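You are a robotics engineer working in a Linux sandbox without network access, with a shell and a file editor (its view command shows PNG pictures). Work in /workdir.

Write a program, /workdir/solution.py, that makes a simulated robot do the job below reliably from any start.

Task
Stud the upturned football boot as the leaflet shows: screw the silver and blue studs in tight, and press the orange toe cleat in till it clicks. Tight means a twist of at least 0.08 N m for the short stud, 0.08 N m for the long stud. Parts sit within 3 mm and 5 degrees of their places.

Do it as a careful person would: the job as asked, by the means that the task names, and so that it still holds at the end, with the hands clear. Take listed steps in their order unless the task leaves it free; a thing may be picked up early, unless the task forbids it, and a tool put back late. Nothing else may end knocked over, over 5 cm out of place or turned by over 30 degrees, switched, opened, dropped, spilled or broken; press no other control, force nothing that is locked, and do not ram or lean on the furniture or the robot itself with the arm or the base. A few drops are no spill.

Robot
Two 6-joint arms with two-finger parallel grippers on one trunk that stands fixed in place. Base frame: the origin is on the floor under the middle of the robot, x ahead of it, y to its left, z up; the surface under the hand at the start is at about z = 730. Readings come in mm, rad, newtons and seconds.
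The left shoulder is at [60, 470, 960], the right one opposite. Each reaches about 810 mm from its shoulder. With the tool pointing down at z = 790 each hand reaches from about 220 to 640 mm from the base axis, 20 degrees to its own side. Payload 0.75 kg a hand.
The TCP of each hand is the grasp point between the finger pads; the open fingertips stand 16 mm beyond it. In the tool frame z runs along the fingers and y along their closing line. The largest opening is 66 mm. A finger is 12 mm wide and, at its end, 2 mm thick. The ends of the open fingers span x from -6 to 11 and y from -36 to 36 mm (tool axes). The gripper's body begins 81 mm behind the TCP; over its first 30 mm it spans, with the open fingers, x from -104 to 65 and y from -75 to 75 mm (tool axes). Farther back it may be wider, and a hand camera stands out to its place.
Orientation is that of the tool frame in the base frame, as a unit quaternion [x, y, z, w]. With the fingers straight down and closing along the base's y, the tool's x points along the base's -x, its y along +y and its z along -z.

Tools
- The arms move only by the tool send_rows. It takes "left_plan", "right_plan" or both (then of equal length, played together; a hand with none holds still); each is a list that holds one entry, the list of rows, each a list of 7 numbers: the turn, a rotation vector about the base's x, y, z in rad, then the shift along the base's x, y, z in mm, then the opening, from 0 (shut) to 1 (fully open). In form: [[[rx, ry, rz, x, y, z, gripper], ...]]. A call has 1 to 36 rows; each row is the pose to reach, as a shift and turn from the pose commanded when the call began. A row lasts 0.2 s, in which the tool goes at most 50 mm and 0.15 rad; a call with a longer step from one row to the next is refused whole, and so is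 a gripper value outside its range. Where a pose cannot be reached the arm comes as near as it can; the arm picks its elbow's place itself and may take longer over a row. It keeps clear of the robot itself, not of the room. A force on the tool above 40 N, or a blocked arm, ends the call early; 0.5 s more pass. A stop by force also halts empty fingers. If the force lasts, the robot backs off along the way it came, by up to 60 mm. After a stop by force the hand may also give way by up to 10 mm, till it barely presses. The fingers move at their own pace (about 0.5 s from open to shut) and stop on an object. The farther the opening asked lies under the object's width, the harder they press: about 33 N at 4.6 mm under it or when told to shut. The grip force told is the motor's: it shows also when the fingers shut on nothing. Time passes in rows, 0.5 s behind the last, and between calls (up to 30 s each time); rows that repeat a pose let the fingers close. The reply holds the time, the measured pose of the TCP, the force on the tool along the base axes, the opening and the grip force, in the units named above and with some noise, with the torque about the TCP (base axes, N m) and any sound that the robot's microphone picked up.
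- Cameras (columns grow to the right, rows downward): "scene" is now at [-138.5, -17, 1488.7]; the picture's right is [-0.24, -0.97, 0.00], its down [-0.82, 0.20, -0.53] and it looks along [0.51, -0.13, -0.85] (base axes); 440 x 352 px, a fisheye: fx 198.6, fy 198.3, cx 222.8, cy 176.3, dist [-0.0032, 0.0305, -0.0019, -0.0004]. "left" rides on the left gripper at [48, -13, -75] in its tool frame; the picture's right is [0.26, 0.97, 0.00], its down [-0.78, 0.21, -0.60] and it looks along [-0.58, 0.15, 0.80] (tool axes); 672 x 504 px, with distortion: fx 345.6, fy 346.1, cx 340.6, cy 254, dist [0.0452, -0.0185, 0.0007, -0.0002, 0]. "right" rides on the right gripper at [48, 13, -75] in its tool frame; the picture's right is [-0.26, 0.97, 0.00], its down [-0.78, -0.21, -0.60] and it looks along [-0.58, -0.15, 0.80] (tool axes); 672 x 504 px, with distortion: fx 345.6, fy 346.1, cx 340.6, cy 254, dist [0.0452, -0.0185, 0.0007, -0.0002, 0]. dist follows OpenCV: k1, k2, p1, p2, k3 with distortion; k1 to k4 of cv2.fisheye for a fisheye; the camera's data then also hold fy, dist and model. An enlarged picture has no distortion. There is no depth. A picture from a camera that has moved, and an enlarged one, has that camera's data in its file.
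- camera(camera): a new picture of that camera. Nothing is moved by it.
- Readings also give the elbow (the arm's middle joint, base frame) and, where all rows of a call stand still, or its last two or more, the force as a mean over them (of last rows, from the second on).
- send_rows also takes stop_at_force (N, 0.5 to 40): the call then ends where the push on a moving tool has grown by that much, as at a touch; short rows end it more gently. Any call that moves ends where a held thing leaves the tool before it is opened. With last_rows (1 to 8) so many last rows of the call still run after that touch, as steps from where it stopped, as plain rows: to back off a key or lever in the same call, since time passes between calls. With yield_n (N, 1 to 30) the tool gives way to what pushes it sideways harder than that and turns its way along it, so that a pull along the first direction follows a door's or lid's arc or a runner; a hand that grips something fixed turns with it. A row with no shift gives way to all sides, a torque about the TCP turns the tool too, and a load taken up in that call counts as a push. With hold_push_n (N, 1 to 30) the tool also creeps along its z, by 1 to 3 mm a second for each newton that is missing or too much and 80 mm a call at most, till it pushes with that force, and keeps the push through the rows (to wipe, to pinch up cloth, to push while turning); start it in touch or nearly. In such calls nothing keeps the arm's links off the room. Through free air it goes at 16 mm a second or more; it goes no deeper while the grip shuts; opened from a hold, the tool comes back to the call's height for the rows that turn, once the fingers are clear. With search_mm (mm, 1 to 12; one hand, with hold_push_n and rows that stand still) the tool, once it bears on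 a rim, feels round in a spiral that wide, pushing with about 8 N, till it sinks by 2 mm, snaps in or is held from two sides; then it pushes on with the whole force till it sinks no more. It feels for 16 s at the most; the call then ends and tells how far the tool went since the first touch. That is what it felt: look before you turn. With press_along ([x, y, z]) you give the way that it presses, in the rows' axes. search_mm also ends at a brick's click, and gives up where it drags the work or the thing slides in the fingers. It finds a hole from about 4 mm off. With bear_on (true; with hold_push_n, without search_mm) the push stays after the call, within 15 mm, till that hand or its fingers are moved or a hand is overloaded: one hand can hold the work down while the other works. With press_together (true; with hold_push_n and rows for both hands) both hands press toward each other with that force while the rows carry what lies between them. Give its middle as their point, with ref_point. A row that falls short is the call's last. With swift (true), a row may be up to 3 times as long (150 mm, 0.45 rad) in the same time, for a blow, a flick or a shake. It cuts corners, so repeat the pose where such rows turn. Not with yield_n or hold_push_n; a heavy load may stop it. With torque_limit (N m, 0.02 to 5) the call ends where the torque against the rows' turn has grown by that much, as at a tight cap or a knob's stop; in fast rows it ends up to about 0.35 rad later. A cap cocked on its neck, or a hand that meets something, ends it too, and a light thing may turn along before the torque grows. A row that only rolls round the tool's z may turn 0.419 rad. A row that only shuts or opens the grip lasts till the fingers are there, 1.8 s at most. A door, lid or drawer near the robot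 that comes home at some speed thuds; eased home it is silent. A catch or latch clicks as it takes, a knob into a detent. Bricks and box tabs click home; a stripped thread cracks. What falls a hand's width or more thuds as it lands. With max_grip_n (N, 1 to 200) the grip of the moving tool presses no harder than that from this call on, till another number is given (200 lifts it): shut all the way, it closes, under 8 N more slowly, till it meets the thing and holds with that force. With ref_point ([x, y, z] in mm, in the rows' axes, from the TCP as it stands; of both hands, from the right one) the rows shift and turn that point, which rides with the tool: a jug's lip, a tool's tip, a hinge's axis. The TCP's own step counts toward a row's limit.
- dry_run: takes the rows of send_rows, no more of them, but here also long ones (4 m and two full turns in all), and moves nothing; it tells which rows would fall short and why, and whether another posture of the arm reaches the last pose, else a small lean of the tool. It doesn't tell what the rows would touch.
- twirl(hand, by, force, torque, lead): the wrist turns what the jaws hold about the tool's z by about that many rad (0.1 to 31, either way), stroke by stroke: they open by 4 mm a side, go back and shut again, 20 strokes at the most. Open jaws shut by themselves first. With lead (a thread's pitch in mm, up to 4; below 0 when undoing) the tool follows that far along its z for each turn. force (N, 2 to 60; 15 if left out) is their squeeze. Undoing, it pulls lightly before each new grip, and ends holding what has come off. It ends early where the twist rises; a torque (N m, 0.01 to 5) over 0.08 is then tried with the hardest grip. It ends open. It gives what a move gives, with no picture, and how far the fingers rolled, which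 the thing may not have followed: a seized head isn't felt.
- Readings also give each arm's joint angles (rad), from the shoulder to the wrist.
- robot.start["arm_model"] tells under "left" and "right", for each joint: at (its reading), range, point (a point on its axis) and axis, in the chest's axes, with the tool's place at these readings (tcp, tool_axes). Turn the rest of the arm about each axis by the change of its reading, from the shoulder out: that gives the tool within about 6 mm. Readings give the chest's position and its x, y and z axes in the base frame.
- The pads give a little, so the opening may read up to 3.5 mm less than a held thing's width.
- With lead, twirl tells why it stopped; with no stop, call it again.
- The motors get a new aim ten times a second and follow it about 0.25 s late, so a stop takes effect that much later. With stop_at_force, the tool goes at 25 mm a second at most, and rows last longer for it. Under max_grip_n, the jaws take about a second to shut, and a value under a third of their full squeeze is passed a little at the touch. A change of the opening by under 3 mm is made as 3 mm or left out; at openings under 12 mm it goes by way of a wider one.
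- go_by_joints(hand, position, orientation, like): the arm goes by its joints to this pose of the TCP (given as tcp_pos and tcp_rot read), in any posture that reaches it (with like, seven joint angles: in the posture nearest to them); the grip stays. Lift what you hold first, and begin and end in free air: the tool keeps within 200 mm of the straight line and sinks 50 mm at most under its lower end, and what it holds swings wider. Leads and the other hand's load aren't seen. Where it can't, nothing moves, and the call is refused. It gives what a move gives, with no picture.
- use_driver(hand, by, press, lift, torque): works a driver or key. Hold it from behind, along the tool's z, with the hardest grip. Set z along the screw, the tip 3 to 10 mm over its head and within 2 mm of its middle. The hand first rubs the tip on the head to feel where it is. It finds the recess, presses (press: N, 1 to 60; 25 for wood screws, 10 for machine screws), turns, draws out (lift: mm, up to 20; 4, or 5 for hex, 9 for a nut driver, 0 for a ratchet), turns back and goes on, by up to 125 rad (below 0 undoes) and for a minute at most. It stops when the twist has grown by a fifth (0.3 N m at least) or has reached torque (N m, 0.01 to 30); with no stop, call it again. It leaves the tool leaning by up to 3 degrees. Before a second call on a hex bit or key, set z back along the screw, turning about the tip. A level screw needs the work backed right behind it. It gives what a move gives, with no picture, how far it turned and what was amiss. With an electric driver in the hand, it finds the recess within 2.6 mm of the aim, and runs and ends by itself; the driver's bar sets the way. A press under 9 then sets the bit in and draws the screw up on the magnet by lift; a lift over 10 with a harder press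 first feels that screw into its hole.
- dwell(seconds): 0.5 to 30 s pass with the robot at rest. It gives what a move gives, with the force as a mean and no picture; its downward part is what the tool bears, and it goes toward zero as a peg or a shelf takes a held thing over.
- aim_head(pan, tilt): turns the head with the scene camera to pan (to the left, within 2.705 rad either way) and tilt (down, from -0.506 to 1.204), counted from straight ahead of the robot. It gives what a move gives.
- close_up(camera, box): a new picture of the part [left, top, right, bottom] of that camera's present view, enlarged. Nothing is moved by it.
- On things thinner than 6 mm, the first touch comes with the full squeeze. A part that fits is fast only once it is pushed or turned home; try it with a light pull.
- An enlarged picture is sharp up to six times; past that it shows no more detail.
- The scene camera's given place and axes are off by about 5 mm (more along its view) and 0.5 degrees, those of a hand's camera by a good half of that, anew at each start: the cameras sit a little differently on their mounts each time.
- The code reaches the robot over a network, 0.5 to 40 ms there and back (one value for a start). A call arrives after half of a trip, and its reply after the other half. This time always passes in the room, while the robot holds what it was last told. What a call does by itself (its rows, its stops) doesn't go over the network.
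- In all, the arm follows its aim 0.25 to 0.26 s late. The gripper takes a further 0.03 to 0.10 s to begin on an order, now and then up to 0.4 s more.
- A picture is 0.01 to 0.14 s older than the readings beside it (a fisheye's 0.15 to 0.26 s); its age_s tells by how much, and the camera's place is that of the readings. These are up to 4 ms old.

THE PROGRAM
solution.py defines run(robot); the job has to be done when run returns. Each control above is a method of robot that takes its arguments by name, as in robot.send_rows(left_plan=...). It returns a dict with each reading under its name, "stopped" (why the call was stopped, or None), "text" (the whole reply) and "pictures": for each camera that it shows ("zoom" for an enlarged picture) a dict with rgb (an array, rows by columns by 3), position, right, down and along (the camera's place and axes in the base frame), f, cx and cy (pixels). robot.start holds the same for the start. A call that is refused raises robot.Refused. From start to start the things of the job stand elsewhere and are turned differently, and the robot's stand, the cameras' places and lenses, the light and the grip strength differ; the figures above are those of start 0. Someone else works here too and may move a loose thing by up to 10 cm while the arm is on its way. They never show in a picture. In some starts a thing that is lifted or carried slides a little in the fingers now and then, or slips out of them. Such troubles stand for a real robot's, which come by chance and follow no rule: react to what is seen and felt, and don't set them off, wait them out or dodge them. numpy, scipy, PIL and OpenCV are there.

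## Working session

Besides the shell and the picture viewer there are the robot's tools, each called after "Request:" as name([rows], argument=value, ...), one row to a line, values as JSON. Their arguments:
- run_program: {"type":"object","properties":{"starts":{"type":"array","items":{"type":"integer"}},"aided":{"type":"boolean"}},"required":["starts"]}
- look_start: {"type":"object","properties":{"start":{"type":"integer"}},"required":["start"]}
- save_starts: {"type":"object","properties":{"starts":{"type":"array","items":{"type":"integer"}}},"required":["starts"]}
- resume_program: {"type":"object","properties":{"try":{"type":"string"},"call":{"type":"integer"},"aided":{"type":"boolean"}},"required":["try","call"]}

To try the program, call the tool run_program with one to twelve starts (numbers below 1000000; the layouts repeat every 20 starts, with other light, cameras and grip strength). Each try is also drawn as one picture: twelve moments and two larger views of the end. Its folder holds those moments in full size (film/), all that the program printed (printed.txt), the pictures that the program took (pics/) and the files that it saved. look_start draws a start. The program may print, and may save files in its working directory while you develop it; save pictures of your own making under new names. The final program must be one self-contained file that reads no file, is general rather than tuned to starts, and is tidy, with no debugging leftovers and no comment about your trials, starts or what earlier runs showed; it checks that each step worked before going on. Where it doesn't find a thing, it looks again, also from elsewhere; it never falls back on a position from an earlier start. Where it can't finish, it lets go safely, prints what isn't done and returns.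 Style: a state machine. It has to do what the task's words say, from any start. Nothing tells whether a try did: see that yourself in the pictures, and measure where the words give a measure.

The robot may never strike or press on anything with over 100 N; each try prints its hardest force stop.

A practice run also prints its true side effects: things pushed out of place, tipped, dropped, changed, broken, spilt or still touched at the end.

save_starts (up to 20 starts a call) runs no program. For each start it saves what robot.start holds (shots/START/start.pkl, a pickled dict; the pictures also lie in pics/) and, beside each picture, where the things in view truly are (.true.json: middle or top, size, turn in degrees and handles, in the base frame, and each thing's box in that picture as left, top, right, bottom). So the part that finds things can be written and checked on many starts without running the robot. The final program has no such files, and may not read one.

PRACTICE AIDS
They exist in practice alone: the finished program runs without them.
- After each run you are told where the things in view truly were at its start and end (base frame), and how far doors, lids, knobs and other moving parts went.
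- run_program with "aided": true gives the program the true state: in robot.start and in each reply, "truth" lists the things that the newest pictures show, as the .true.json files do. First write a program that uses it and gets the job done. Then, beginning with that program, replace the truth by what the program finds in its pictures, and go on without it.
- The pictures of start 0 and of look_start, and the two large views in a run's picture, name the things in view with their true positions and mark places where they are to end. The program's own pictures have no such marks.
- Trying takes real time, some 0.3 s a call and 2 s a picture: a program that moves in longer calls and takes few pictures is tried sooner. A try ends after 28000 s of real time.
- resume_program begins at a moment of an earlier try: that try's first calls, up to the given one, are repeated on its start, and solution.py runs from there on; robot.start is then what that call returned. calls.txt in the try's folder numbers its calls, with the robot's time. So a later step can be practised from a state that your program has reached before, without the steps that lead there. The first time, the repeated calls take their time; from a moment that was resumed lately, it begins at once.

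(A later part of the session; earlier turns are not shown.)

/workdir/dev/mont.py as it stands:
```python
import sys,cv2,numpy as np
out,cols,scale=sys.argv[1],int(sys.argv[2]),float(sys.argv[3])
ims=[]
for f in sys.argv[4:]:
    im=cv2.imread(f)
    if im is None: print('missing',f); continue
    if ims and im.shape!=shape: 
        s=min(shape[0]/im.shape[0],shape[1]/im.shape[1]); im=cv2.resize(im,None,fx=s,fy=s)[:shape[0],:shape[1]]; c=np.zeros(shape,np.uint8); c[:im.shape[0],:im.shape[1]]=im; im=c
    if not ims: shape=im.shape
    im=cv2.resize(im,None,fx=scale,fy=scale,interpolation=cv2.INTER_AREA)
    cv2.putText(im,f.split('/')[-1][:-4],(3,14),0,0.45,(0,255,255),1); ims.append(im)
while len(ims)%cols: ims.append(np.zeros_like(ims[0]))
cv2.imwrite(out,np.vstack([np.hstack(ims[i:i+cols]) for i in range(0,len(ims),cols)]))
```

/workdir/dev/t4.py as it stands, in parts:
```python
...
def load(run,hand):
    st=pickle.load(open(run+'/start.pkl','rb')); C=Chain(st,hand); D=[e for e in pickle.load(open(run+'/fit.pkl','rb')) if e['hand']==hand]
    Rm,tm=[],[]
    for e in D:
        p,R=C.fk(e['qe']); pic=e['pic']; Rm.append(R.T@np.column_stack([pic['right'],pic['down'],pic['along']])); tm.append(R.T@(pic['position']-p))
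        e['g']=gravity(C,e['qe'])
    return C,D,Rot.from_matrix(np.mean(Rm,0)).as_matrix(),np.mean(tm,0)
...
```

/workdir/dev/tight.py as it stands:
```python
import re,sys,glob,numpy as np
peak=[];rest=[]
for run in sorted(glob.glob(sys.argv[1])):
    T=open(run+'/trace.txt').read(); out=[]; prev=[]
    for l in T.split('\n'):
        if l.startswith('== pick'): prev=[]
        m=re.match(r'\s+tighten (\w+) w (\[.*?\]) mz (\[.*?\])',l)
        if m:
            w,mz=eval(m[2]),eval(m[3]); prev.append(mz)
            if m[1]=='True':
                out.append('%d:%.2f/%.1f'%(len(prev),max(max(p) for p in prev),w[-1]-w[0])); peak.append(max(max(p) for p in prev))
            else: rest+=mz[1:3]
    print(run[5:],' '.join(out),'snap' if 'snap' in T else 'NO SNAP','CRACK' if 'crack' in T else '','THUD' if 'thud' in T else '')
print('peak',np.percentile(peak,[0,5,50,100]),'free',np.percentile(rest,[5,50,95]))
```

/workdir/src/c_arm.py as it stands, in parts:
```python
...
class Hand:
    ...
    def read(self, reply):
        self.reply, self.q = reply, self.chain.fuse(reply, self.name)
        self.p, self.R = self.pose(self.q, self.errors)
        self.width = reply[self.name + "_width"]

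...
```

```bash
cd /workdir; python dev/tight.py 'runs/026_*'; ls; ls shots | head -30; ls shots/3 shots/3/pics; python - <<'E'
import json,glob
for s in range(20):
    out={}
    for f in glob.glob(f'shots/{s}/pics/*.true.json'):
        d=json.load(open(f))
        d=d if isinstance(d,list) else d.get('things',d)
        for t in d:
            if any(k in t['name'] for k in ('stud','cleat','boot')): out[(t['name'],tuple(round(x) for x in t.get('centre',t.get('middle',t.get('top')))))]=1
    print(s,sorted(out))
E
```

```text
026_start410000 2:0.43/1.8 3:0.36/1.0 3:0.42/1.8 3:0.41/1.4 3:0.44/1.0 2:0.46/1.8 snap  
026_start410021 3:0.31/1.8 3:0.25/1.5 3:0.28/1.5 8:0.26/1.5 3:0.27/1.2 2:0.29/0.9 snap  
026_start410042 3:0.42/1.1 3:0.39/1.3 2:0.33/0.7 3:0.37/1.5 3:0.42/0.8 2:0.34/0.7 snap  
026_start410063 3:0.45/0.7 3:0.35/1.4 2:0.43/1.7 3:0.35/1.4 3:0.37/1.0 2:0.35/0.7 snap  
026_start410084 3:0.39/0.7 3:0.46/0.9 3:0.38/1.2 3:0.45/0.9 2:0.54/0.7 2:0.51/0.7 snap  
026_start410105 3:0.35/0.8 3:0.36/0.9 2:0.36/1.3 3:0.19/0.8 3:0.32/1.3 2:0.35/1.4 snap  
026_start410126 2:0.36/1.3 3:0.28/1.3 3:0.25/1.0 2:0.39/0.8 2:0.38/0.8 2:0.30/1.3 snap  
026_start410147 2:0.38/1.1 3:0.26/1.1 3:0.37/0.6 3:0.37/0.9 4:0.29/1.1 3:0.35/1.3 snap  
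026_start410168 3:0.31/0.7 2:0.32/0.7 2:0.38/0.7 3:0.29/1.5 3:0.27/1.5 2:0.30/0.7 snap  
026_start410189 3:0.45/0.8 3:0.45/0.8 2:0.41/1.2 3:0.37/1.2 3:0.37/1.2 2:0.39/0.8 snap  
026_start410210 2:0.39/1.7 3:0.41/0.7 2:0.42/0.7 3:0.32/1.4 2:0.51/0.7 3:0.47/1.0 snap  
026_start410231 2:0.29/1.6 3:0.34/1.6 3:0.36/0.7 2:0.37/0.7 3:0.36/1.0 2:0.33/0.7 snap  
peak [0.19  0.26  0.365 0.54 ] free [0.   0.05 0.1 ]
__pycache__
dev
pics
runs
shots
solution.py
src
start0
0
1
10
11
12
13
14
15
16
17
18
19
2
3
4
5
6
7
8
9
shots/3:
pics
start.pkl

shots/3/pics:
000_left.json
000_left.png
000_left.true.json
000_right.json
000_right.png
000_right.true.json
000_scene.json
000_scene.png
000_scene.true.json
0 [('short stud', (485, 255, 754)), ('short stud', (533, 255, 754)), ('short stud', (581, 255, 754)), ('short stud', (629, 255, 754))]
1 [('long stud', (509, -215, 757)), ('long stud', (557, -215, 757)), ('toe cleat', (605, -215, 753))]
2 [('long stud', (509, -215, 757)), ('long stud', (557, -215, 757)), ('short stud', (485, 255, 754)), ('short stud', (533, 255, 754)), ('short stud', (581, 255, 754)), ('short stud', (629, 255, 754)), ('toe cleat', (605, -215, 753))]
3 [('long stud', (509, -215, 757)), ('long stud', (557, -215, 757)), ('toe cleat', (605, -215, 753))]
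4 [('long stud', (509, -215, 757)), ('long stud', (557, -215, 757)), ('short stud', (485, 255, 754)), ('short stud', (533, 255, 754)), ('short stud', (581, 255, 754)), ('short stud', (629, 255, 754)), ('toe cleat', (605, -215, 753))]
5 [('long stud', (509, -215, 757)), ('long stud', (557, -215, 757)), ('short stud', (485, 255, 754)), ('short stud', (533, 255, 754)), ('short stud', (581, 255, 754)), ('short stud', (629, 255, 754)), ('toe cleat', (605, -215, 753))]
6 [('long stud', (509, -215, 757)), ('long stud', (557, -215, 757)), ('toe cleat', (605, -215, 753))]
7 [('short stud', (485, 255, 754)), ('short stud', (533, 255, 754)), ('short stud', (581, 255, 754)), ('short stud', (629, 255, 754))]
8 []
9 [('long stud', (509, -215, 757)), ('long stud', (557, -215, 757)), ('toe cleat', (605, -215, 753))]
10 [('long stud', (509, -215, 757)), ('long stud', (557, -215, 757)), ('toe cleat', (605, -215, 753))]
11 [('long stud', (509, -215, 757)), ('long stud', (557, -215, 757)), ('toe cleat', (605, -215, 753))]
12 [('long stud', (509, -215, 757)), ('long stud', (557, -215, 757)), ('short stud', (485, 255, 754)), ('short stud', (533, 255, 754)), ('short stud', (581, 255, 754)), ('short stud', (629, 255, 754)), ('toe cleat', (605, -215, 753))]
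13 [('long stud', (509, -215, 757)), ('long stud', (557, -215, 757)), ('short stud', (485, 255, 754)), ('short stud', (533, 255, 754)), ('short stud', (581, 255, 754)), ('short stud', (629, 255, 754)), ('toe cleat', (605, -215, 753))]
14 [('long stud', (509, -215, 757)), ('long stud', (557, -215, 757)), ('short stud', (485, 255, 754)), ('short stud', (533, 255, 754)), ('short stud', (581, 255, 754)), ('short stud', (629, 255, 754)), ('toe cleat', (605, -215, 753))]
15 [('long stud', (509, -215, 757)), ('long stud', (557, -215, 757)), ('short stud', (485, 255, 754)), ('short stud', (533, 255, 754)), ('short stud', (581, 255, 754)), ('short stud', (629, 255, 754)), ('toe cleat', (605, -215, 753))]
16 []
17 [('long stud', (509, -215, 757)), ('long stud', (557, -215, 757)), ('short stud', (485, 255, 754)), ('short stud', (533, 255, 754)), ('short stud', (581, 255, 754)), ('short stud', (629, 255, 754)), ('toe cleat', (605, -215, 753))]
18 [('long stud', (509, -215, 757)), ('long stud', (557, -215, 757)), ('short stud', (485, 255, 754)), ('short stud', (533, 255, 754)), ('short stud', (581, 255, 754)), ('short stud', (629, 255, 754)), ('toe cleat', (605, -215, 753))]
19 [('long stud', (509, -215, 757)), ('long stud', (557, -215, 757)), ('short stud', (485, 255, 754)), ('short stud', (533, 255, 754)), ('short stud', (581, 255, 754)), ('short stud', (629, 255, 754)), ('toe cleat', (605, -215, 753))]
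```

View /workdir/runs/026_start410021/film.png

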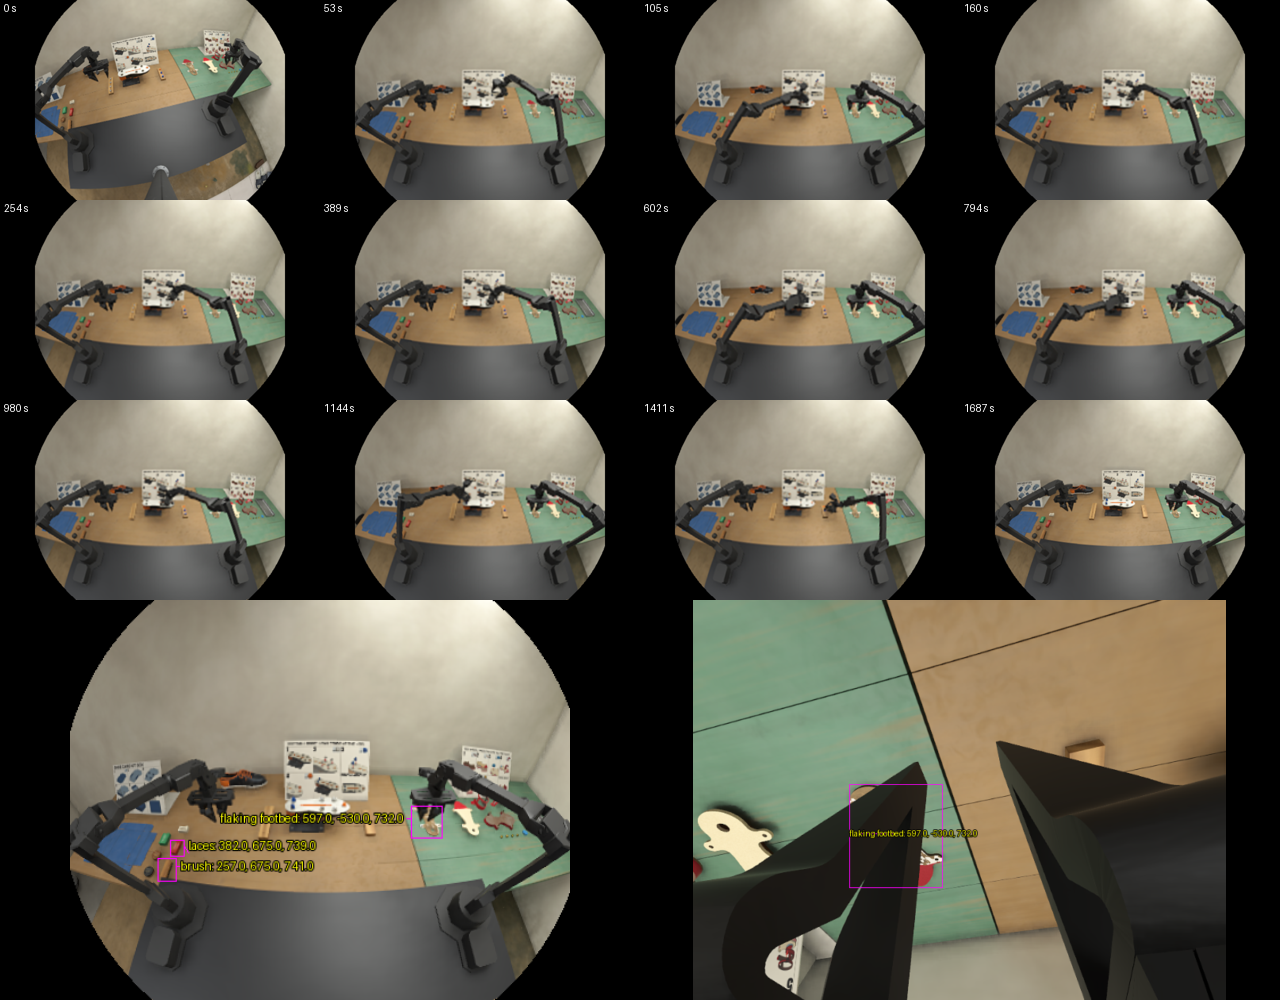

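```bash
cd /workdir; grep -n '^==' runs/026_start410021/trace.txt | sed -n 14,30p; n=$(grep -n '!! .*force on the tool' runs/026_start410021/trace.txt | head -1 | cut -d: -f1); sed -n "$((n-32)),$((n+50))p" runs/026_start410021/trace.txt | cut -c1-220
```

```text
128:== pick todo [2] left t559 call 318
134:== insert todo [2] left t576 call 332
141:== release todo [2] left t588 call 344
143:== screw todo [2] left t593 call 349
186:== find_part todo [3] left t803 call 447
189:== pick todo [3] left t811 call 455
195:== insert todo [3] left t828 call 469
202:== release todo [3] left t840 call 480
204:== screw todo [3] left t845 call 485
208:== recover todo [3] right t855 call 492
209:== screw todo [3] right t859 call 496
262:== find_part todo [4] right t1085 call 631
265:== pick todo [4] right t1092 call 639
271:== insert todo [4] right t1109 call 653
283:== release todo [4] right t1132 call 677
285:== take_over todo [4] right t1137 call 682
288:== pick todo [4] left t1144 call 687
      settle [ 1.1  0.1 -0.3] 0 [ 1.1  0.1 -0.3] [55. 19.  6.  1.]
    v066 short score 0.55 share 0.72 [587.23   6.37 855.38] yaw -9.4 lean [-0.2 -0.2] | K-S [-0.7 -0.7  2.8] S-B [-0.49  0.39  0.59] w 27.9
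      settle [-1.1 -0.8  0.2] 0 [-1.1 -0.8  0.2] [55. 20.  5.  1.]
    v067 short score 0.44 share 0.72 [587.37   6.44 855.25] yaw -71.2 lean [ 0.1 -0.2] | K-S [-0.1  0.2  3.2] S-B [-0.35  0.46  0.45] w 27.9
    tighten False w [14.9, 14.9, 14.9, 14.9, 14.9, 14.9] mz [-0.07, 0.1, 0.05, 0.01, 0.08, 0.08]
      settle [-0.  -0.3  0.5] 0 [-0.  -0.3  0.5] [55. 20.  5.  1.]
    v068 short score 0.46 share 0.73 [587.49   6.19 854.89] yaw -70.9 lean [ 0.  -0.1] | K-S [ 0.4 -0.   4.1] S-B [-0.23  0.2   0.09] w 27.9
    tighten False w [14.9, 14.9, 14.9, 14.9, 14.9, 14.9] mz [0.0, 0.1, 0.06, 0.01, 0.06, 0.14]
      settle [ 1.1 -0.   1.6] 2 [-0.1 -0.4 -0.1] [55. 20.  5.  1.]
    v069 short score 0.57 share 0.73 [587.44   6.18 854.8 ] yaw -32.5 lean [ 0.3 -0.1] | K-S [ 0.2 -0.1  3.2] S-B [-0.28  0.2  -0.  ] w 28.2
    tighten True w [14.9, 14.9, 15.2, 16.4] mz [0.06, 0.19, 0.28, 0.15]
== find_part todo [3] left t803 call 447
    v072 short score 0.60 share 0.80 [631.17 261.53 747.86] yaw -0.1 lean [-0.3 -0.1] | K-S [-113.6   13.6  178. ] S-B  w 66.0
    plan True 3 az -60 tilt 40 az -30 tilt 40
== pick todo [3] left t811 call 455
    v073 short score 0.67 share 0.81 [631.47 261.06 747.32] yaw -0.1 lean [-0.2  0.1] | K-S [ 0.3 -1.  35.3] S-B  w 31.9
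    v074 short score 0.67 share 0.83 [631.47 261.23 747.16] yaw -0.1 lean [-0.2  0.1] | K-S [-0.1 -0.5 14.9] S-B  w 31.9
      settle [-0.1 -0.5  5.4] 1 [-0.2 -0.1 -0.5] [54. 21. -1.  0.]
      settle [-0.4  0.3  0.7] 0 [-0.4  0.3  0.7] [54. 21. -2.  0.]
    v075 short score 0.52 share 0.72 [630.7  261.66 772.44] yaw -60.3 lean [ 0.1 -0.1] | K-S [-0.2 -0.1  2.3] S-B  w 14.9
== insert todo [3] left t828 call 469
    v076 short score 0.46 share 0.69 [493.34  26.71 905.02] yaw -30.0 lean [0.4 0.5] | K-S [ 0.  -0.2  4.1] S-B  w 14.9
      settle [0.3 0.3 4.2] 1 [-0.   0.2 -3.1] [52. 20.  3.  0.]
    v077 short score 0.43 share 0.72 [531.83   5.94 866.53] yaw -30.3 lean [ 0.6 -0.6] | K-S [ 0.  -0.2  4.1] S-B [ 0.11 -0.18 11.73] w 14.9
    v077 boss score 0.75 share 0.72 [531.83   6.4  854.43] yaw 0.0 lean [ 0.2 -0.1] | K-S [ 0.  -0.7 16.2] S-B [ 0.11  0.28 -0.37] w 14.9
      settle [ 0.  -0.5 -1.9] 0 [ 0.  -0.5 -1.9] [52. 20.  3.  0.]
    v078 short score 0.48 share 0.74 [531.69   6.45 859.95] yaw -30.2 lean [ 0.1 -0.2] | K-S [ 0.2 -0.3  4.1] S-B [-0.03  0.33  5.15] w 14.9
== release todo [3] left t840 call 480
    v079 short score 0.59 share 0.81 [531.58   6.29 859.88] yaw -30.3 lean [ 0.1 -0.1] | K-S [0.3 0.  4.3] S-B [-0.14  0.17  5.08] w 27.9
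== screw todo [3] left t845 call 485
    v080 short score 0.62 share 0.74 [531.25   5.73 860.36] yaw -30.3 lean [0.2 0.2] | K-S [ 0.5 -0.4 23.1] S-B [-0.47 -0.38  5.56] w 28.5
      settle [-0.8  1.   0.1] 0 [-0.8  1.   0.1] [54. 17.  5.  1.]
    !! t855.1 ['stopped in row 5 (right hand): the force on the tool passed its limit at 40 N (the readings are from after the stop); the commanded pose is now the measured one'] K [532.   6. 863.] w 14.9 f [0.5, 1.9, 4.
== recover todo [3] right t855 call 492
== screw todo [3] right t859 call 496
    v081 short score 0.61 share 0.82 [531.55   5.99 860.12] yaw 20.2 lean [0.1 0.1] | K-S [ 0.5  0.5 22. ] S-B [-0.17 -0.13  5.32] w 27.9
      settle [ 0.5 -0.1  1.4] 0 [ 0.5 -0.1  1.4] [53. 17.  5.  2.]
      settle [-0.5 -0.1  0.8] 0 [-0.5 -0.1  0.8] [53. 17.  4.  2.]
      settle [-0.1  0.1 -0.1] 0 [-0.1  0.1 -0.1] [53. 17.  4.  2.]
      settle [ 0.4 -0.6 -0.7] 0 [ 0.4 -0.6 -0.7] [53. 18.  3.  2.]
      settle [-0.2 -0.4 -1.2] 0 [-0.2 -0.4 -1.2] [53. 18.  3.  2.]
      settle [-0.2  0.8 -1.4] 0 [-0.2  0.8 -1.4] [53. 18.  4.  2.]
      settle [ 0.1 -0.2  0. ] 0 [ 0.1 -0.2  0. ] [53. 18.  3.  2.]
      settle [ 0.  -0.4 -1. ] 0 [ 0.  -0.4 -1. ] [53. 19.  3.  2.]
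      settle [ 1.   0.1 -1.2] 0 [ 1.   0.1 -1.2] [53. 18.  5.  2.]
      settle [0.2 0.1 0.9] 0 [0.2 0.1 0.9] [53. 18.  4.  2.]
    v082 short score 0.70 share 0.78 [531.69   5.94 858.38] yaw 75.8 lean [0.1 0.3] | K-S [-0.   1.3  3.6] S-B [-0.03 -0.18  3.58] w 27.9
      settle [0.4 1.2 1.1] 0 [0.4 1.2 1.1] [53. 18.  5.  2.]
      settle [ 0.3 -0.7  0.9] 0 [ 0.3 -0.7  0.9] [53. 18.  4.  2.]
      settle [ 1.3 -0.7  0.2] 0 [ 1.3 -0.7  0.2] [53. 18.  4.  2.]
      settle [ 0.7 -0.  -0.3] 0 [ 0.7 -0.  -0.3] [53. 18.  4.  2.]
      settle [1.3 0.6 0.2] 0 [1.3 0.6 0.2] [53. 17.  6.  2.]
      settle [ 0.6 -0.7  0.1] 0 [ 0.6 -0.7  0.1] [53. 17.  6.  2.]
      settle [-0.1  0.6  1.1] 0 [-0.1  0.6  1.1] [53. 17.  6.  2.]
      settle [ 0.1 -0.8  0.5] 0 [ 0.1 -0.8  0.5] [53. 17.  4.  2.]
      settle [-0.7 -0.3 -0.4] 0 [-0.7 -0.3 -0.4] [53. 18.  3.  2.]
      settle [ 0.4 -0.6 -0.2] 0 [ 0.4 -0.6 -0.2] [53. 18.  3.  2.]
    v083 short score 0.70 share 0.75 [531.6    5.59 856.75] yaw 76.1 lean [0.3 0.4] | K-S [0.1 0.6 2.7] S-B [-0.12 -0.53  1.95] w 27.9
      settle [0.1 0.1 2. ] 1 [-0.4  0.9  0.7] [53. 18.  3.  2.]
      settle [ 1.   0.3 -0.2] 0 [ 1.   0.3 -0.2] [53. 18.  4.  2.]
    v084 short score 0.69 share 0.77 [531.75   5.82 856.62] yaw 75.1 lean [0.1 0.4] | K-S [-0.5  0.1  2.1] S-B [ 0.03 -0.3   1.82] w 27.9
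      settle [0.1 0.3 0.8] 0 [0.1 0.3 0.8] [53. 18.  4.  2.]
    v085 short score 0.70 share 0.78 [531.44   5.61 856.43] yaw 75.8 lean [0.1 0.4] | K-S [1.1 0.2 2.4] S-B [-0.28 -0.51  1.63] w 27.9
      settle [-0.7 -0.4 -1. ] 2 [-0.4  0.8 -0.5] [54. 18.  5.  2.]
    v086 short score 0.59 share 0.84 [531.43   6.13 856.17] yaw 14.5 lean [0.2 0.1] | K-S [2.2 1.3 6.5] S-B [-0.28  0.01  1.37] w 27.9
    tighten False w [14.9, 14.9, 14.9, 14.9, 14.9, 14.9] mz [0.12, 0.08, 0.06, 0.01, 0.04, 0.11]
      settle [ 0.8 -0.5  1.3] 6 [0.2 0.9 1.7] [51. 17.  4.  2.]
    v087 short score 0.63 share 0.83 [531.05   6.19 856.21] yaw 15.2 lean [0.2 0.2] | K-S [1.4 0.2 4.5] S-B [-0.67  0.07  1.41] w 27.9
    tighten False w [14.9, 14.9, 14.9, 14.9, 14.9, 14.9] mz [-0.08, 0.13, 0.04, 0.04, 0.08, 0.07]
      settle [ 0.8 -0.2  0.3] 0 [ 0.8 -0.2  0.3] [51. 17.  5.  2.]
    v088 short score 0.64 share 0.80 [531.13   5.96 856.01] yaw 15.0 lean [0.3 0.1] | K-S [0.7 0.1 3.8] S-B [-0.58 -0.16  1.21] w 27.9
    tighten False w [14.9, 14.9, 14.9, 14.9, 14.9, 14.9] mz [0.16, 0.04, 0.04, 0.0, 0.06, 0.08]
      settle [ 0.3 -0.9  1.2] 1 [ 0.3  0.7 -0.2] [51. 16.  6.  2.]
    v089 short score 0.62 share 0.82 [531.24   6.36 855.61] yaw 15.1 lean [0.2 0.1] | K-S [0.2 0.3 2.3] S-B [-0.48  0.24  0.81] w 27.9
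    tighten False w [14.9, 14.9, 14.9, 14.9, 14.9, 14.9] mz [-0.11, 0.1, 0.05, 0.0, 0.03, 0.11]
      settle [ 1.2 -0.5  1.9] 4 [-0.2 -0.1 -0.7] [52. 16.  6.  2.]
    v090 short score 0.63 share 0.77 [531.27   6.25 855.57] yaw 14.3 lean [0.2 0.1] | K-S [0.2 0.7 3.1] S-B [-0.45  0.14  0.77] w 27.9
    tighten False w [14.9, 14.9, 14.9, 14.9, 14.9, 14.9] mz [-0.12, 0.09, 0.05, 0.01, 0.08, 0.04]
      settle [ 0.8 -0.5  2.1] 1 [0.7 0.4 0.9] [52. 16.  6.  2.]
    v091 short score 0.60 share 0.83 [531.37   6.45 855.43] yaw 15.1 lean [0.2 0.1] | K-S [1.  0.3 4.3] S-B [-0.35  0.33  0.63] w 27.9
    tighten False w [14.9, 14.9, 14.9, 14.9, 14.9, 14.9] mz [-0.09, 0.08, 0.08, 0.0, 0.09, 0.04]
      settle [-0.1  0.   0.9] 0 [-0.1  0.   0.9] [52. 16.  5.  2.]
    v092 short score 0.61 share 0.84 [531.24   6.15 855.23] yaw 14.8 lean [0.1 0.1] | K-S [2.4 1.2 5.5] S-B [-0.48  0.03  0.43] w 27.9
```

```bash
cd /workdir; n=$(grep -n '^== recover' runs/026_start410105/trace.txt | head -1 | cut -d: -f1); sed -n "$((n-30)),$((n+45))p" runs/026_start410105/trace.txt | cut -c1-220; echo; echo ------; n=$(grep -n '^== recover' runs/026_start410210/trace.txt | head -1 | cut -d: -f1); sed -n "$((n-16)),$((n+16))p" runs/026_start410210/trace.txt | cut -c1-220
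```

```text
      settle [ 0.2 -1.  -2.9] 2 [ 0.2 -0.2  1.9] [52. 19.  2.  0.]
      settle [-0.  -1.7 -3.1] 4 [-0.4 -0.7  0.2] [54. 20.  4.  0.]
      settle [ 0.7 -1.3 -0.3] 0 [ 0.7 -1.3 -0.3] [54. 20.  3.  0.]
      settle [-0.1 -0.1 -1.6] 2 [0.6 0.3 0. ] [54. 20.  3.  0.]
      settle [ 0.6 -1.  -0.5] 0 [ 0.6 -1.  -0.5] [54. 20.  3.  0.]
      settle [-0.1 -0.1 -0.7] 0 [-0.1 -0.1 -0.7] [54. 20.  3.  0.]
      settle [ 0.3 -1.  -1.1] 0 [ 0.3 -1.  -1.1] [54. 21.  3.  0.]
    v030 short score 0.68 share 0.79 [584.65 -59.52 864.07] yaw 69.1 lean [0.2 0.1] | K-S [-1.  -0.1  1.2] S-B [-0.32 -0.34  3.74] w 27.8
      settle [ 0.5  0.6 -0.5] 0 [ 0.5  0.6 -0.5] [54. 20.  5.  0.]
      settle [0.2 0.5 0.6] 0 [0.2 0.5 0.6] [54. 20.  5.  0.]
      settle [-0.3 -0.7  0.2] 0 [-0.3 -0.7  0.2] [54. 21.  3.  0.]
      settle [-0.1 -0.7 -1. ] 0 [-0.1 -0.7 -1. ] [54. 21.  2.  0.]
      settle [-0.4  0.2 -2.2] 2 [-0.3  0.1 -1. ] [54. 20.  2.  0.]
      settle [ 0.3 -0.1 -1.1] 0 [ 0.3 -0.1 -1.1] [54. 20.  3.  0.]
      settle [-0.1  0.1 -1.4] 0 [-0.1  0.1 -1.4] [54. 21.  3.  0.]
      settle [-0.1 -0.2 -1.9] 3 [-0.3 -0.6  1.2] [52. 21. -1.  0.]
      settle [ 0.2 -0.6 -3.7] 3 [-0.7  0.7 -0.2] [50. 21. -0.  0.]
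      settle [ 0.6 -0.8 -3.2] 3 [-0.1 -0.9 -1.7] [51. 20.  2.  0.]
    v031 short score 0.64 share 0.80 [584.57 -59.38 862.55] yaw 69.0 lean [0.1 0.2] | K-S [ 0.2 -0.2  0.9] S-B [-0.4  -0.2   2.22] w 27.8
      settle [ 0.7 -0.2 -0.7] 0 [ 0.7 -0.2 -0.7] [51. 20.  4.  0.]
      settle [-0.1 -1.5 -0.5] 0 [-0.1 -1.5 -0.5] [51. 21.  2.  0.]
      settle [ 0.6 -0.6 -1.5] 0 [ 0.6 -0.6 -1.5] [51. 21.  1.  0.]
      settle [ 0.9 -0.6 -1.4] 0 [ 0.9 -0.6 -1.4] [51. 21.  1.  0.]
      settle [-0.3 -1.  -1.7] 3 [ 1.3 -1.3 -1.8] [50. 21.  1.  0.]
      settle [ 0.7 -0.5 -2.7] 1 [ 1.2  0.3 -0. ] [51. 21.  2.  0.]
      settle [ 0.1 -1.  -1.8] 3 [-0.9 -0.3 -1.8] [52. 20.  2.  0.]
      settle [-0.1 -0.3 -0.9] 0 [-0.1 -0.3 -0.9] [52. 21.  1.  0.]
      settle [ 0.6 -0.8 -2.4] 3 [ 0.8 -1.5  0.7] [51. 21.  0.  0.]
    v032 short score 0.66 share 0.80 [584.61 -59.21 860.93] yaw 68.2 lean [0.1 0.1] | K-S [ 0.7 -0.4  0.1] S-B [-0.36 -0.03  0.6 ] w 27.8
      settle [ 0.4 -0.3  1. ] 3 [-1.5 -0.6 -1.3] [50. 21.  1.  0.]
== recover todo [0] right t290 call 176
== screw todo [0] right t295 call 180
    v033 short score 0.53 share 0.79 [584.71 -59.4  861.2 ] yaw 8.3 lean [0.1 0. ] | K-S [-0.1  0.3 26.5] S-B [-0.26 -0.22  0.87] w 28.2
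      settle [-0.  -1.1 -1.2] 3 [ 0.8 -1.2  0.6] [50. 21.  0. -1.]
    v034 short score 0.58 share 0.79 [584.47 -59.33 860.93] yaw 7.7 lean [0.3 0. ] | K-S [-0.6  0.1  3. ] S-B [-0.5  -0.15  0.61] w 27.8
    tighten False w [14.9, 14.9, 14.9, 14.9, 14.9, 14.9] mz [-0.16, 0.07, 0.03, 0.02, 0.08, 0.09]
      settle [ 0.2 -1.1 -1.9] 3 [ 0.5 -0.3  0.3] [50. 20.  2. -1.]
    v035 short score 0.59 share 0.76 [584.65 -59.38 860.98] yaw 8.4 lean [0.1 0. ] | K-S [0.4 0.6 4.3] S-B [-0.33 -0.2   0.65] w 27.8
    tighten False w [14.9, 14.9, 14.9, 14.9, 14.9, 14.9] mz [-0.12, 0.09, 0.08, 0.0, 0.06, 0.13]
      settle [ 1.  -0.6 -0.8] 0 [ 1.  -0.6 -0.8] [50. 20.  3. -1.]
    v036 short score 0.64 share 0.84 [584.45 -59.29 860.27] yaw 53.4 lean [0.2 0.1] | K-S [0.2 0.8 3. ] S-B [-0.52 -0.11 -0.05] w 27.5
    tighten True w [14.9, 14.9, 15.7] mz [-0.08, 0.2, 0.35]
== find_part todo [1] right t333 call 219
    v039 short score 0.64 share 0.92 [531.11 248.12 752.78] yaw -0.0 lean [-0.2 -0.1] | K-S [-49.3  13.1 177.1] S-B  w 65.9
    plan True 1 az -60 tilt 46 az -64 tilt 46
== pick todo [1] left t341 call 228
    v040 short score 0.64 share 0.79 [530.83 247.51 751.95] yaw 0.3 lean [-0.2  0. ] | K-S [ 2.8  0.5 32.5] S-B  w 31.8
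    v041 short score 0.63 share 0.84 [530.77 247.58 751.96] yaw 0.2 lean [-0.1  0.1] | K-S [ 0.7  0.1 12.6] S-B  w 31.8
      settle [0.7 0.1 3.1] 0 [0.7 0.1 3.1] [55. 17. -0. -0.]
      settle [ 1.1 -0.1  0.6] 0 [ 1.1 -0.1  0.6] [55. 16.  1. -0.]
    v042 short score 0.54 share 0.73 [530.45 249.2  776.09] yaw -60.3 lean [ 0.1 -0.5] | K-S [ 0.6 -1.2  2. ] S-B  w 14.9
== insert todo [1] left t357 call 241
    v043 short score 0.53 share 0.77 [503.88 -18.24 911.92] yaw -64.0 lean [ 0.2 -0.6] | K-S [ 0.6 -1.3  2. ] S-B  w 14.9
      settle [0.2 0.8 3.4] 3 [-1.3  0.5  0. ] [56. 16.  6. -0.]
    v044 short score 0.56 share 0.78 [523.95 -58.96 875.77] yaw -64.1 lean [ 0.7 -0.9] | K-S [ 0.6 -1.3  2. ] S-B [-1.03  0.39 15.44] w 14.9
    v044 boss score 0.84 share 0.84 [525.16 -59.41 860.48] yaw 0.0 lean [-0.  0.] | K-S [-0.6 -0.8 17.3] S-B [ 0.18 -0.06  0.15] w 14.9
      settle [-1.2  0.5  1.3] 2 [-0.4  0.8  2.4] [56. 16.  6. -0.]
    v045 short score 0.55 share 0.75 [524.75 -58.89 865.59] yaw -63.8 lean [ 0.1 -0. ] | K-S [ 0.3 -0.6  2. ] S-B [-0.22  0.47  5.26] w 14.9
== release todo [1] left t372 call 256
    v046 short score 0.65 share 0.82 [525.06 -59.1  865.66] yaw -63.8 lean [-0.1  0.2] | K-S [-0.8  0.7 -0.4] S-B [0.09 0.25 5.33] w 27.8
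== screw todo [1] left t376 call 261
    v047 short score 0.64 share 0.81 [524.81 -59.36 865.65] yaw -3.9 lean [0.1 0.1] | K-S [-0.6  1.9 23.8] S-B [-0.16 -0.01  5.32] w 27.5
      settle [0.5 0.1 1.8] 1 [0.9 0.6 0. ] [51. 20.  4. -0.]
      settle [ 0.3 -0.7 -0.8] 0 [ 0.3 -0.7 -0.8] [51. 20.  3. -0.]
      settle [ 1.3  0.2 -0.9] 0 [ 1.3  0.2 -0.9] [51. 20.  4. -0.]
      settle [ 0.1  0.4 -0.6] 0 [ 0.1  0.4 -0.6] [51. 20.  4. -0.]
      settle [ 1.2 -1.   0.5] 0 [ 1.2 -1.   0.5] [51. 20.  4. -0.]
      settle [ 1.6 -0.2 -0.6] 0 [ 1.6 -0.2 -0.6] [51. 20.  5. -0.]
      settle [ 1.2  0.1 -0.5] 0 [ 1.2  0.1 -0.5] [51. 20.  5. -0.]
      settle [ 0.6 -0.4  0.5] 0 [ 0.6 -0.4  0.5] [51. 20.  4. -0.]
      settle [0.2 0.7 0.4] 0 [0.2 0.7 0.4] [51. 20.  4. -0.]
      settle [-0.1  0.3 -0.1] 0 [-0.1  0.3 -0.1] [51. 20.  4. -0.]
    v048 short score 0.70 share 0.87 [524.69 -59.45 864.27] yaw 71.7 lean [-0.   0.1] | K-S [1.4 0.9 3.7] S-B [-0.28 -0.1   3.94] w 27.8
      settle [0.7 0.2 0.7] 0 [0.7 0.2 0.7] [52. 20.  5. -1.]
      settle [ 0.2 -0.   0. ] 0 [ 0.2 -0.   0. ] [52. 20.  4. -1.]
      settle [1.4 0.3 0.3] 0 [1.4 0.3 0.3] [52. 20.  5. -1.]

------
      settle [-1.1  0.1 -0.2] 0 [-1.1  0.1 -0.2] [49. 20.  0.  1.]
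    v087 short score 0.63 share 0.85 [528.79   7.35 859.15] yaw -36.1 lean [ 0.3 -0.2] | K-S [-0.8  0.7  2.1] S-B [-0.16  0.28  0.3 ] w 28.0
    tighten True w [14.7, 14.7, 15.0, 16.1] mz [0.06, 0.21, 0.3, 0.32]
== find_part todo [4] left t1037 call 566
    v090 long score 0.80 share 0.83 [ 508.61 -207.54  750.59] yaw 0.1 lean [-0.2 -0.1] | K-S [-84.2 -15.2 179.2] S-B  w 66.1
    plan True 5 az 60 tilt 52 az 51 tilt 52
== pick todo [4] right t1045 call 575
    v091 long score 0.73 share 0.77 [ 508.55 -207.93  750.82] yaw 0.0 lean [-0.1 -0.1] | K-S [ 1.8 -0.6 33.3] S-B  w 31.8
    v092 long score 0.71 share 0.77 [ 508.18 -207.77  750.88] yaw 0.2 lean [-0.1 -0.3] | K-S [ 0.7 -0.1 12.6] S-B  w 31.8
      settle [ 0.7 -0.1  3.1] 0 [ 0.7 -0.1  3.1] [49. 18.  2. -0.]
      settle [1.3 0.5 0.6] 1 [-0.   0.3 -0.2] [49. 17.  4. -0.]
    v093 long score 0.62 share 0.63 [ 507.74 -208.9   773.61] yaw 57.4 lean [-0.2  0.8] | K-S [-0.   0.3  0.6] S-B  w 14.7
== insert todo [4] right t1062 call 589
    v094 long score 0.66 share 0.61 [505.87  91.77 911.74] yaw 51.2 lean [0.4 0.3] | K-S [0.4 0.4 0.7] S-B  w 14.7
      settle [-1.5 -1.8  4.2] 7 [-0.3 -0.3  0.4] [62. 17.  4. -1.]
    v095 long score 0.42 share 0.32 [534.5  125.53 878.7 ] yaw 49.1 lean [8.1 9. ] | K-S [0.7 1.2 1.6] S-B [-0.25 -0.55 19.86] w 14.7
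== recover todo [4] right t1075 call 602
== insert todo [4] right t1078 call 605
    v096 long score 0.63 share 0.56 [503.41  94.26 911.14] yaw 44.0 lean [-1.   0.5] | K-S [-0.3 -0.   0.7] S-B  w 14.7
      settle [-3.6  0.   3.8] 2 [-1.8  0.1 -3.2] [59. 19. -0. -1.]
    v097 long score 0.66 share 0.60 [532.62 126.46 869.74] yaw 45.8 lean [ 0.6 -0.5] | K-S [-0.3 -0.3  0.8] S-B [-2.13  0.38 10.89] w 14.7
    v097 boss score 0.61 share 0.72 [534.68 125.77 858.88] yaw -0.0 lean [0.1 0.1] | K-S [-2.4  0.3 11.7] S-B [-0.08 -0.31  0.03] w 14.7
      settle [-2.1  0.7 -3.1] 3 [ 0.6 -0.4 -4.9] [59. 19. -0. -1.]
    v098 long score 0.61 share 0.65 [534.94 125.65 864.08] yaw 46.0 lean [-0.   0.1] | K-S [-0.4 -0.4  0.8] S-B [ 0.18 -0.42  5.23] w 14.7
== release todo [4] right t1091 call 620
    v099 long score 0.62 share 0.73 [534.9  125.64 864.  ] yaw 46.4 lean [-0.2 -0.2] | K-S [-2.5 -2.6 -9. ] S-B [ 0.14 -0.44  5.15] w 27.6
== take_over todo [4] right t1096 call 625
    v100 long score 0.78 share 0.83 [534.9  126.1  864.08] yaw -13.6 lean [ 0.2 -0.1] | K-S [-0.7  0.7 21.6] S-B [0.14 0.02 5.23] w 28.0
    plan True 4 az -74 tilt 31 az -19 tilt 31
== pick todo [4] left t1102 call 630
    v101 long score 0.82 share 0.84 [534.85 125.91 863.87] yaw -13.6 lean [ 0.  -0.2] | K-S [ 2.3 -1.3 29.3] S-B [ 0.09 -0.17  5.02] w 32.2
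    v102 long score 0.77 share 0.87 [534.9  126.04 863.89] yaw -13.6 lean [ 0.1 -0.3] | K-S [ 1.2 -0.6  9.6] S-B [ 0.15 -0.04  5.04] w 32.2
      settle [ 1.2 -0.6  0.1] 0 [ 1.2 -0.6  0.1] [51. 20.  5.  0.]
```

```bash
cd /workdir; n=$(grep -n 'held thing left' runs/026_start410105/trace.txt | head -1 | cut -d: -f1); sed -n "$((n-10)),$((n+16))p" runs/026_start410105/trace.txt | cut -c1-220; grep -n -B6 'tighten True' runs/026_start410105/trace.txt | grep -v settle | cut -c1-200 | sed -n 16,26p; python dev/mont.py /tmp/m.png 3 0.7 runs/026_start410210/v09{4,5,7}.jpg
```

```text
      settle [-0.  -0.1  0. ] 0 [-0.  -0.1  0. ] [53. 20.  2.  1.]
      settle [-0.7 -0.2 -0.4] 0 [-0.7 -0.2 -0.4] [53. 21.  1.  1.]
    v083 short score 0.57 share 0.83 [528.27  -7.38 861.12] yaw -15.0 lean [ 0.3 -0.1] | K-S [ 0.6 -0.4  2.5] S-B [-0.55 -0.03  0.79] w 27.8
      settle [ 1.8 -1.1  5.6] 2 [-0.9 -0.1 -0.2] [53. 19.  2.  1.]
    v084 short score 0.62 share 0.84 [528.71  -6.98 860.78] yaw -75.8 lean [-0.1 -0. ] | K-S [0.  0.4 3.8] S-B [-0.11  0.36  0.45] w 27.8
    tighten False w [14.9, 14.9, 14.9, 14.9, 14.9, 14.9] mz [-0.02, 0.1, 0.02, 0.02, 0.05, 0.1]
      settle [-0.7 -0.2  1.3] 1 [-0.2 -0.  -0.4] [53. 20.  1.  1.]
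    v085 short score 0.62 share 0.79 [528.71  -7.12 860.41] yaw -75.8 lean [-0.1 -0.1] | K-S [ 0.4 -0.4  2.2] S-B [-0.12  0.22  0.08] w 27.8
    tighten False w [14.9, 14.9, 14.9, 14.9, 14.9, 14.9] mz [0.0, 0.1, 0.05, 0.02, 0.06, 0.13]
      settle [ 0.8 -0.9  0.2] 0 [ 0.8 -0.9  0.2] [53. 20.  2.  1.]
    !! t1020.8 ['stopped in row 2 (left hand): the held thing left the tool; the commanded pose is now the measured one'] K [531. -12. 873.] w 0.0 f [0.9, -1.9, 1.5]
== recover todo [3] left t1021 call 569
== screw todo [3] left t1025 call 573
    v086 short score 0.62 share 0.85 [528.75  -6.91 860.94] yaw 23.9 lean [ 0.1 -0.1] | K-S [-0.5  1.  26.9] S-B [-0.07  0.43  0.61] w 28.0
      settle [-0.1  1.7 -2.8] 3 [-0.  -0.2  0.1] [52. 21.  0.  2.]
    v087 short score 0.54 share 0.85 [528.67  -7.28 860.6 ] yaw -36.2 lean [ 0.1 -0.1] | K-S [-0.2  0.   2.7] S-B [-0.16  0.06  0.27] w 27.7
    tighten True w [14.9, 15.7] mz [0.08, 0.19]
== find_part todo [4] left t1039 call 588
    v090 long score 0.78 share 0.86 [ 508.11 -221.78  752.96] yaw 0.3 lean [-0.1 -0.1] | K-S [-81.  -17.2 180.5] S-B  w 65.9
    plan True 5 az 60 tilt 52 az 51 tilt 52
== pick todo [4] right t1047 call 597
    v091 long score 0.76 share 0.78 [ 507.91 -221.92  752.3 ] yaw 0.1 lean [-0.2 -0.1] | K-S [ 3.9  0.5 33.3] S-B  w 32.0
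    v092 long score 0.72 share 0.81 [ 508.01 -221.75  752.01] yaw 0.2 lean [-0.2 -0.2] | K-S [ 0.9  0.5 12.6] S-B  w 32.0
      settle [0.9 0.5 3.1] 0 [0.9 0.5 3.1] [52. 19.  5. -2.]
      settle [0.8 0.9 1.9] 2 [0.3 0.1 0.3] [52. 19.  5. -2.]
    v093 long score 0.65 share 0.70 [ 507.59 -223.26  775.44] yaw 60.0 lean [1.3 0.3] | K-S [0.3 0.4 0.7] S-B  w 14.9
== insert todo [4] right t1064 call 612
185-    v069 short score 0.58 share 0.85 [584.51  -7.31 860.93] yaw 26.2 lean [-0.   0.1] | K-S [0.5 0.9 2.9] S-B [-0.31 -0.12  0.61] w 28.2
186:    tighten True w [14.9, 14.9, 14.9, 14.9, 15.0, 16.2] mz [-0.12, 0.14, 0.08, 0.13, 0.32, 0.36]
--
246-    !! t1020.8 ['stopped in row 2 (left hand): the held thing left the tool; the commanded pose is now the measured one'] K [531. -12. 873.] w 0.0 f [0.9, -1.9, 1.5]
247-== recover todo [3] left t1021 call 569
248-== screw todo [3] left t1025 call 573
249-    v086 short score 0.62 share 0.85 [528.75  -6.91 860.94] yaw 23.9 lean [ 0.1 -0.1] | K-S [-0.5  1.  26.9] S-B [-0.07  0.43  0.61] w 28.0
251-    v087 short score 0.54 share 0.85 [528.67  -7.28 860.6 ] yaw -36.2 lean [ 0.1 -0.1] | K-S [-0.2  0.   2.7] S-B [-0.16  0.06  0.27] w 27.7
252:    tighten True w [14.9, 15.7] mz [0.08, 0.19]
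--
325-    tighten False w [14.9, 14.9, 14.9, 14.9, 14.9, 14.9] mz [-0.03, 0.04, 0.03, 0.02, 0.01, 0.09]
```

View /tmp/m.png

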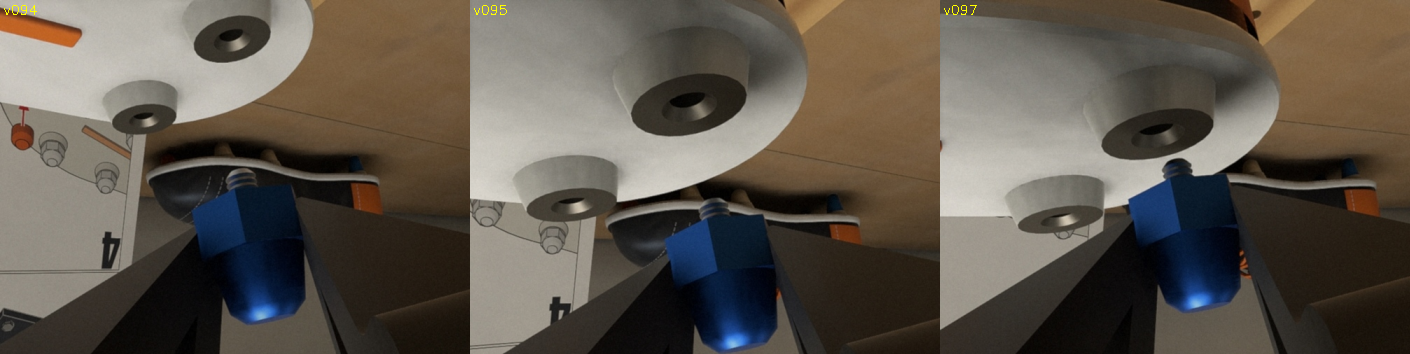

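```bash
cd /workdir; cat dev/ed.py; python - <<'E'
import re,glob,numpy as np,collections
Z=collections.defaultdict(list)
for run in sorted(glob.glob('runs/02[3-6]_*')):
    L=open(run+'/trace.txt').read().split('\n')
    for i,l in enumerate(L):
        if l.startswith('== release'):
            for k in range(1,3):
                m=re.search(r'(v\d+) (\w+) score.*K-S \[(.*?)\]',L[i+k])
                if m: Z[(m[2],l.split()[3],l.split()[4])].append((float(m[3].split()[2]),run[5:],m[1])); break
for k,v in sorted(Z.items()):
    v.sort(); print(k,len(v),np.percentile([x[0] for x in v],[0,10,50,90,100]).round(1),v[0][1:])
E
cat dev/dd.py; python dev/dd.py runs/026_start410210 1080 1097
```

```text
V='/workdir/src/b_vision.py'; A='/workdir/src/c_arm.py'; J='/workdir/src/d_job.py'; H='/workdir/src/a_head.py'
def sub(path, old, new):
    s=open(path).read(); assert s.count(old)==1,(path,old,s.count(old)); open(path,'w').write(s.replace(old,new))
('cleat', '[6]', 'right') 41 [-0.2  0.5  1.7  3.7  6.7] ('023_start37', 'v137')
('long', '[4]', 'left') 42 [-1.6  0.6  2.   4.9  6.4] ('026_start410231', 'v106')
('long', '[4]', 'right') 42 [-9.  -3.7  0.7  3.6  5.2] ('026_start410210', 'v099')
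('long', '[5]', 'right') 42 [-8.  -3.7  1.2  8.9 10.2] ('023_start40', 'v120')
('short', '[0]', 'left') 42 [-2.7 -1.7  1.2  5.   8.6] ('024_start12036', 'v028')
('short', '[1]', 'left') 41 [-3.  -0.4  1.   3.   4.2] ('024_start904567', 'v038')
('short', '[2]', 'left') 42 [-1.9  0.5  1.1  3.7  8.1] ('023_start37', 'v061')
('short', '[3]', 'left') 42 [-0.7 -0.2  1.1  4.8  8.2] ('025_start12036', 'v080')
import pickle,numpy as np,sys
np.set_printoptions(precision=2,suppress=True,linewidth=220)
D=pickle.load(open(sys.argv[1]+'/data.pkl','rb')); a,b=map(float,sys.argv[2:4]); pa=None
for d in D:
    if a<=d['t']<=b: print(round(d['t'],1),d['hand'][0],'K',d['K'].round(1),'w',d['w'],'f',d['f'],'q',d['q'],'lag',((d['q']-d['aim'])*1e3).round(0))
1082.2 r K [530.8 126.1 878.3] w 14.7 f [-9.9, -13.0, 0.3] q [ 0.9   1.13  0.49 -0.1   0.67  0.19] lag [  8. -11.  58. -14. -22.  15.]
1083.0 r K [533.  128.2 876.7] w 14.7 f [1.5, 3.2, 2.7] q [ 0.89  1.13  0.5  -0.09  0.63  0.18] lag [  6.  -6.  31.  -2. -10.   2.]
1083.7 r K [532.6 126.2 871.3] w 14.7 f [-3.4, -5.7, 1.8] q [ 0.89  1.13  0.51 -0.1   0.64  0.19] lag [ 6.  2. 18. -8. -3.  8.]
1085.9 r K [533.6 126.2 871. ] w 14.7 f [-7.0, -8.3, 1.6] q [ 0.89  1.13  0.51 -0.1   0.63  0.19] lag [ 5.  3. 24. -3. -1. 12.]
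1086.6 r K [533.5 125.8 868. ] w 14.7 f [-12.1, -14.0, 0.7] q [ 0.89  1.14  0.5  -0.1   0.63  0.18] lag [ 4.  9. 19.  2. -6.  6.]
1087.4 r K [534.9 125.  868.7] w 14.7 f [-6.6, -8.1, 1.2] q [ 0.89  1.14  0.49 -0.1   0.64  0.18] lag [ 2. 13. 15.  5. -2.  0.]
1089.1 r K [534.5 125.4 865. ] w 14.7 f [-7.1, -9.0, 6.5] q [ 0.89  1.16  0.48 -0.11  0.65  0.19] lag [-2.  8. -1. -4. 18.  4.]
1090.2 r K [534.5 125.2 864.9] w 14.7 f [3.0, 4.5, 12.6] q [ 0.89  1.15  0.48 -0.11  0.65  0.18] lag [ -0. -10.   4.  -3. -12.  -2.]
1092.6 r K [532.3 123.1 854.8] w 27.6 f [10.5, 13.7, -2.0] q [ 0.89  1.15  0.52 -0.11  0.63  0.18] lag [ -1.  27.  48.   4. -19.  -1.]
1094.9 r K [532.1 123.9 890.7] w 27.6 f [2.6, 2.6, -4.9] q [ 0.89  1.09  0.53 -0.1   0.65  0.18] lag [-3. 48. 26.  4. -9. -2.]
1096.0 r K [501.6  91.2 926.9] w 27.6 f [10.1, 11.5, -0.5] q [ 0.9   0.78  1.01 -0.16  0.47  0.24] lag [ -6.  50.  -0.  14.   5. -20.]
```

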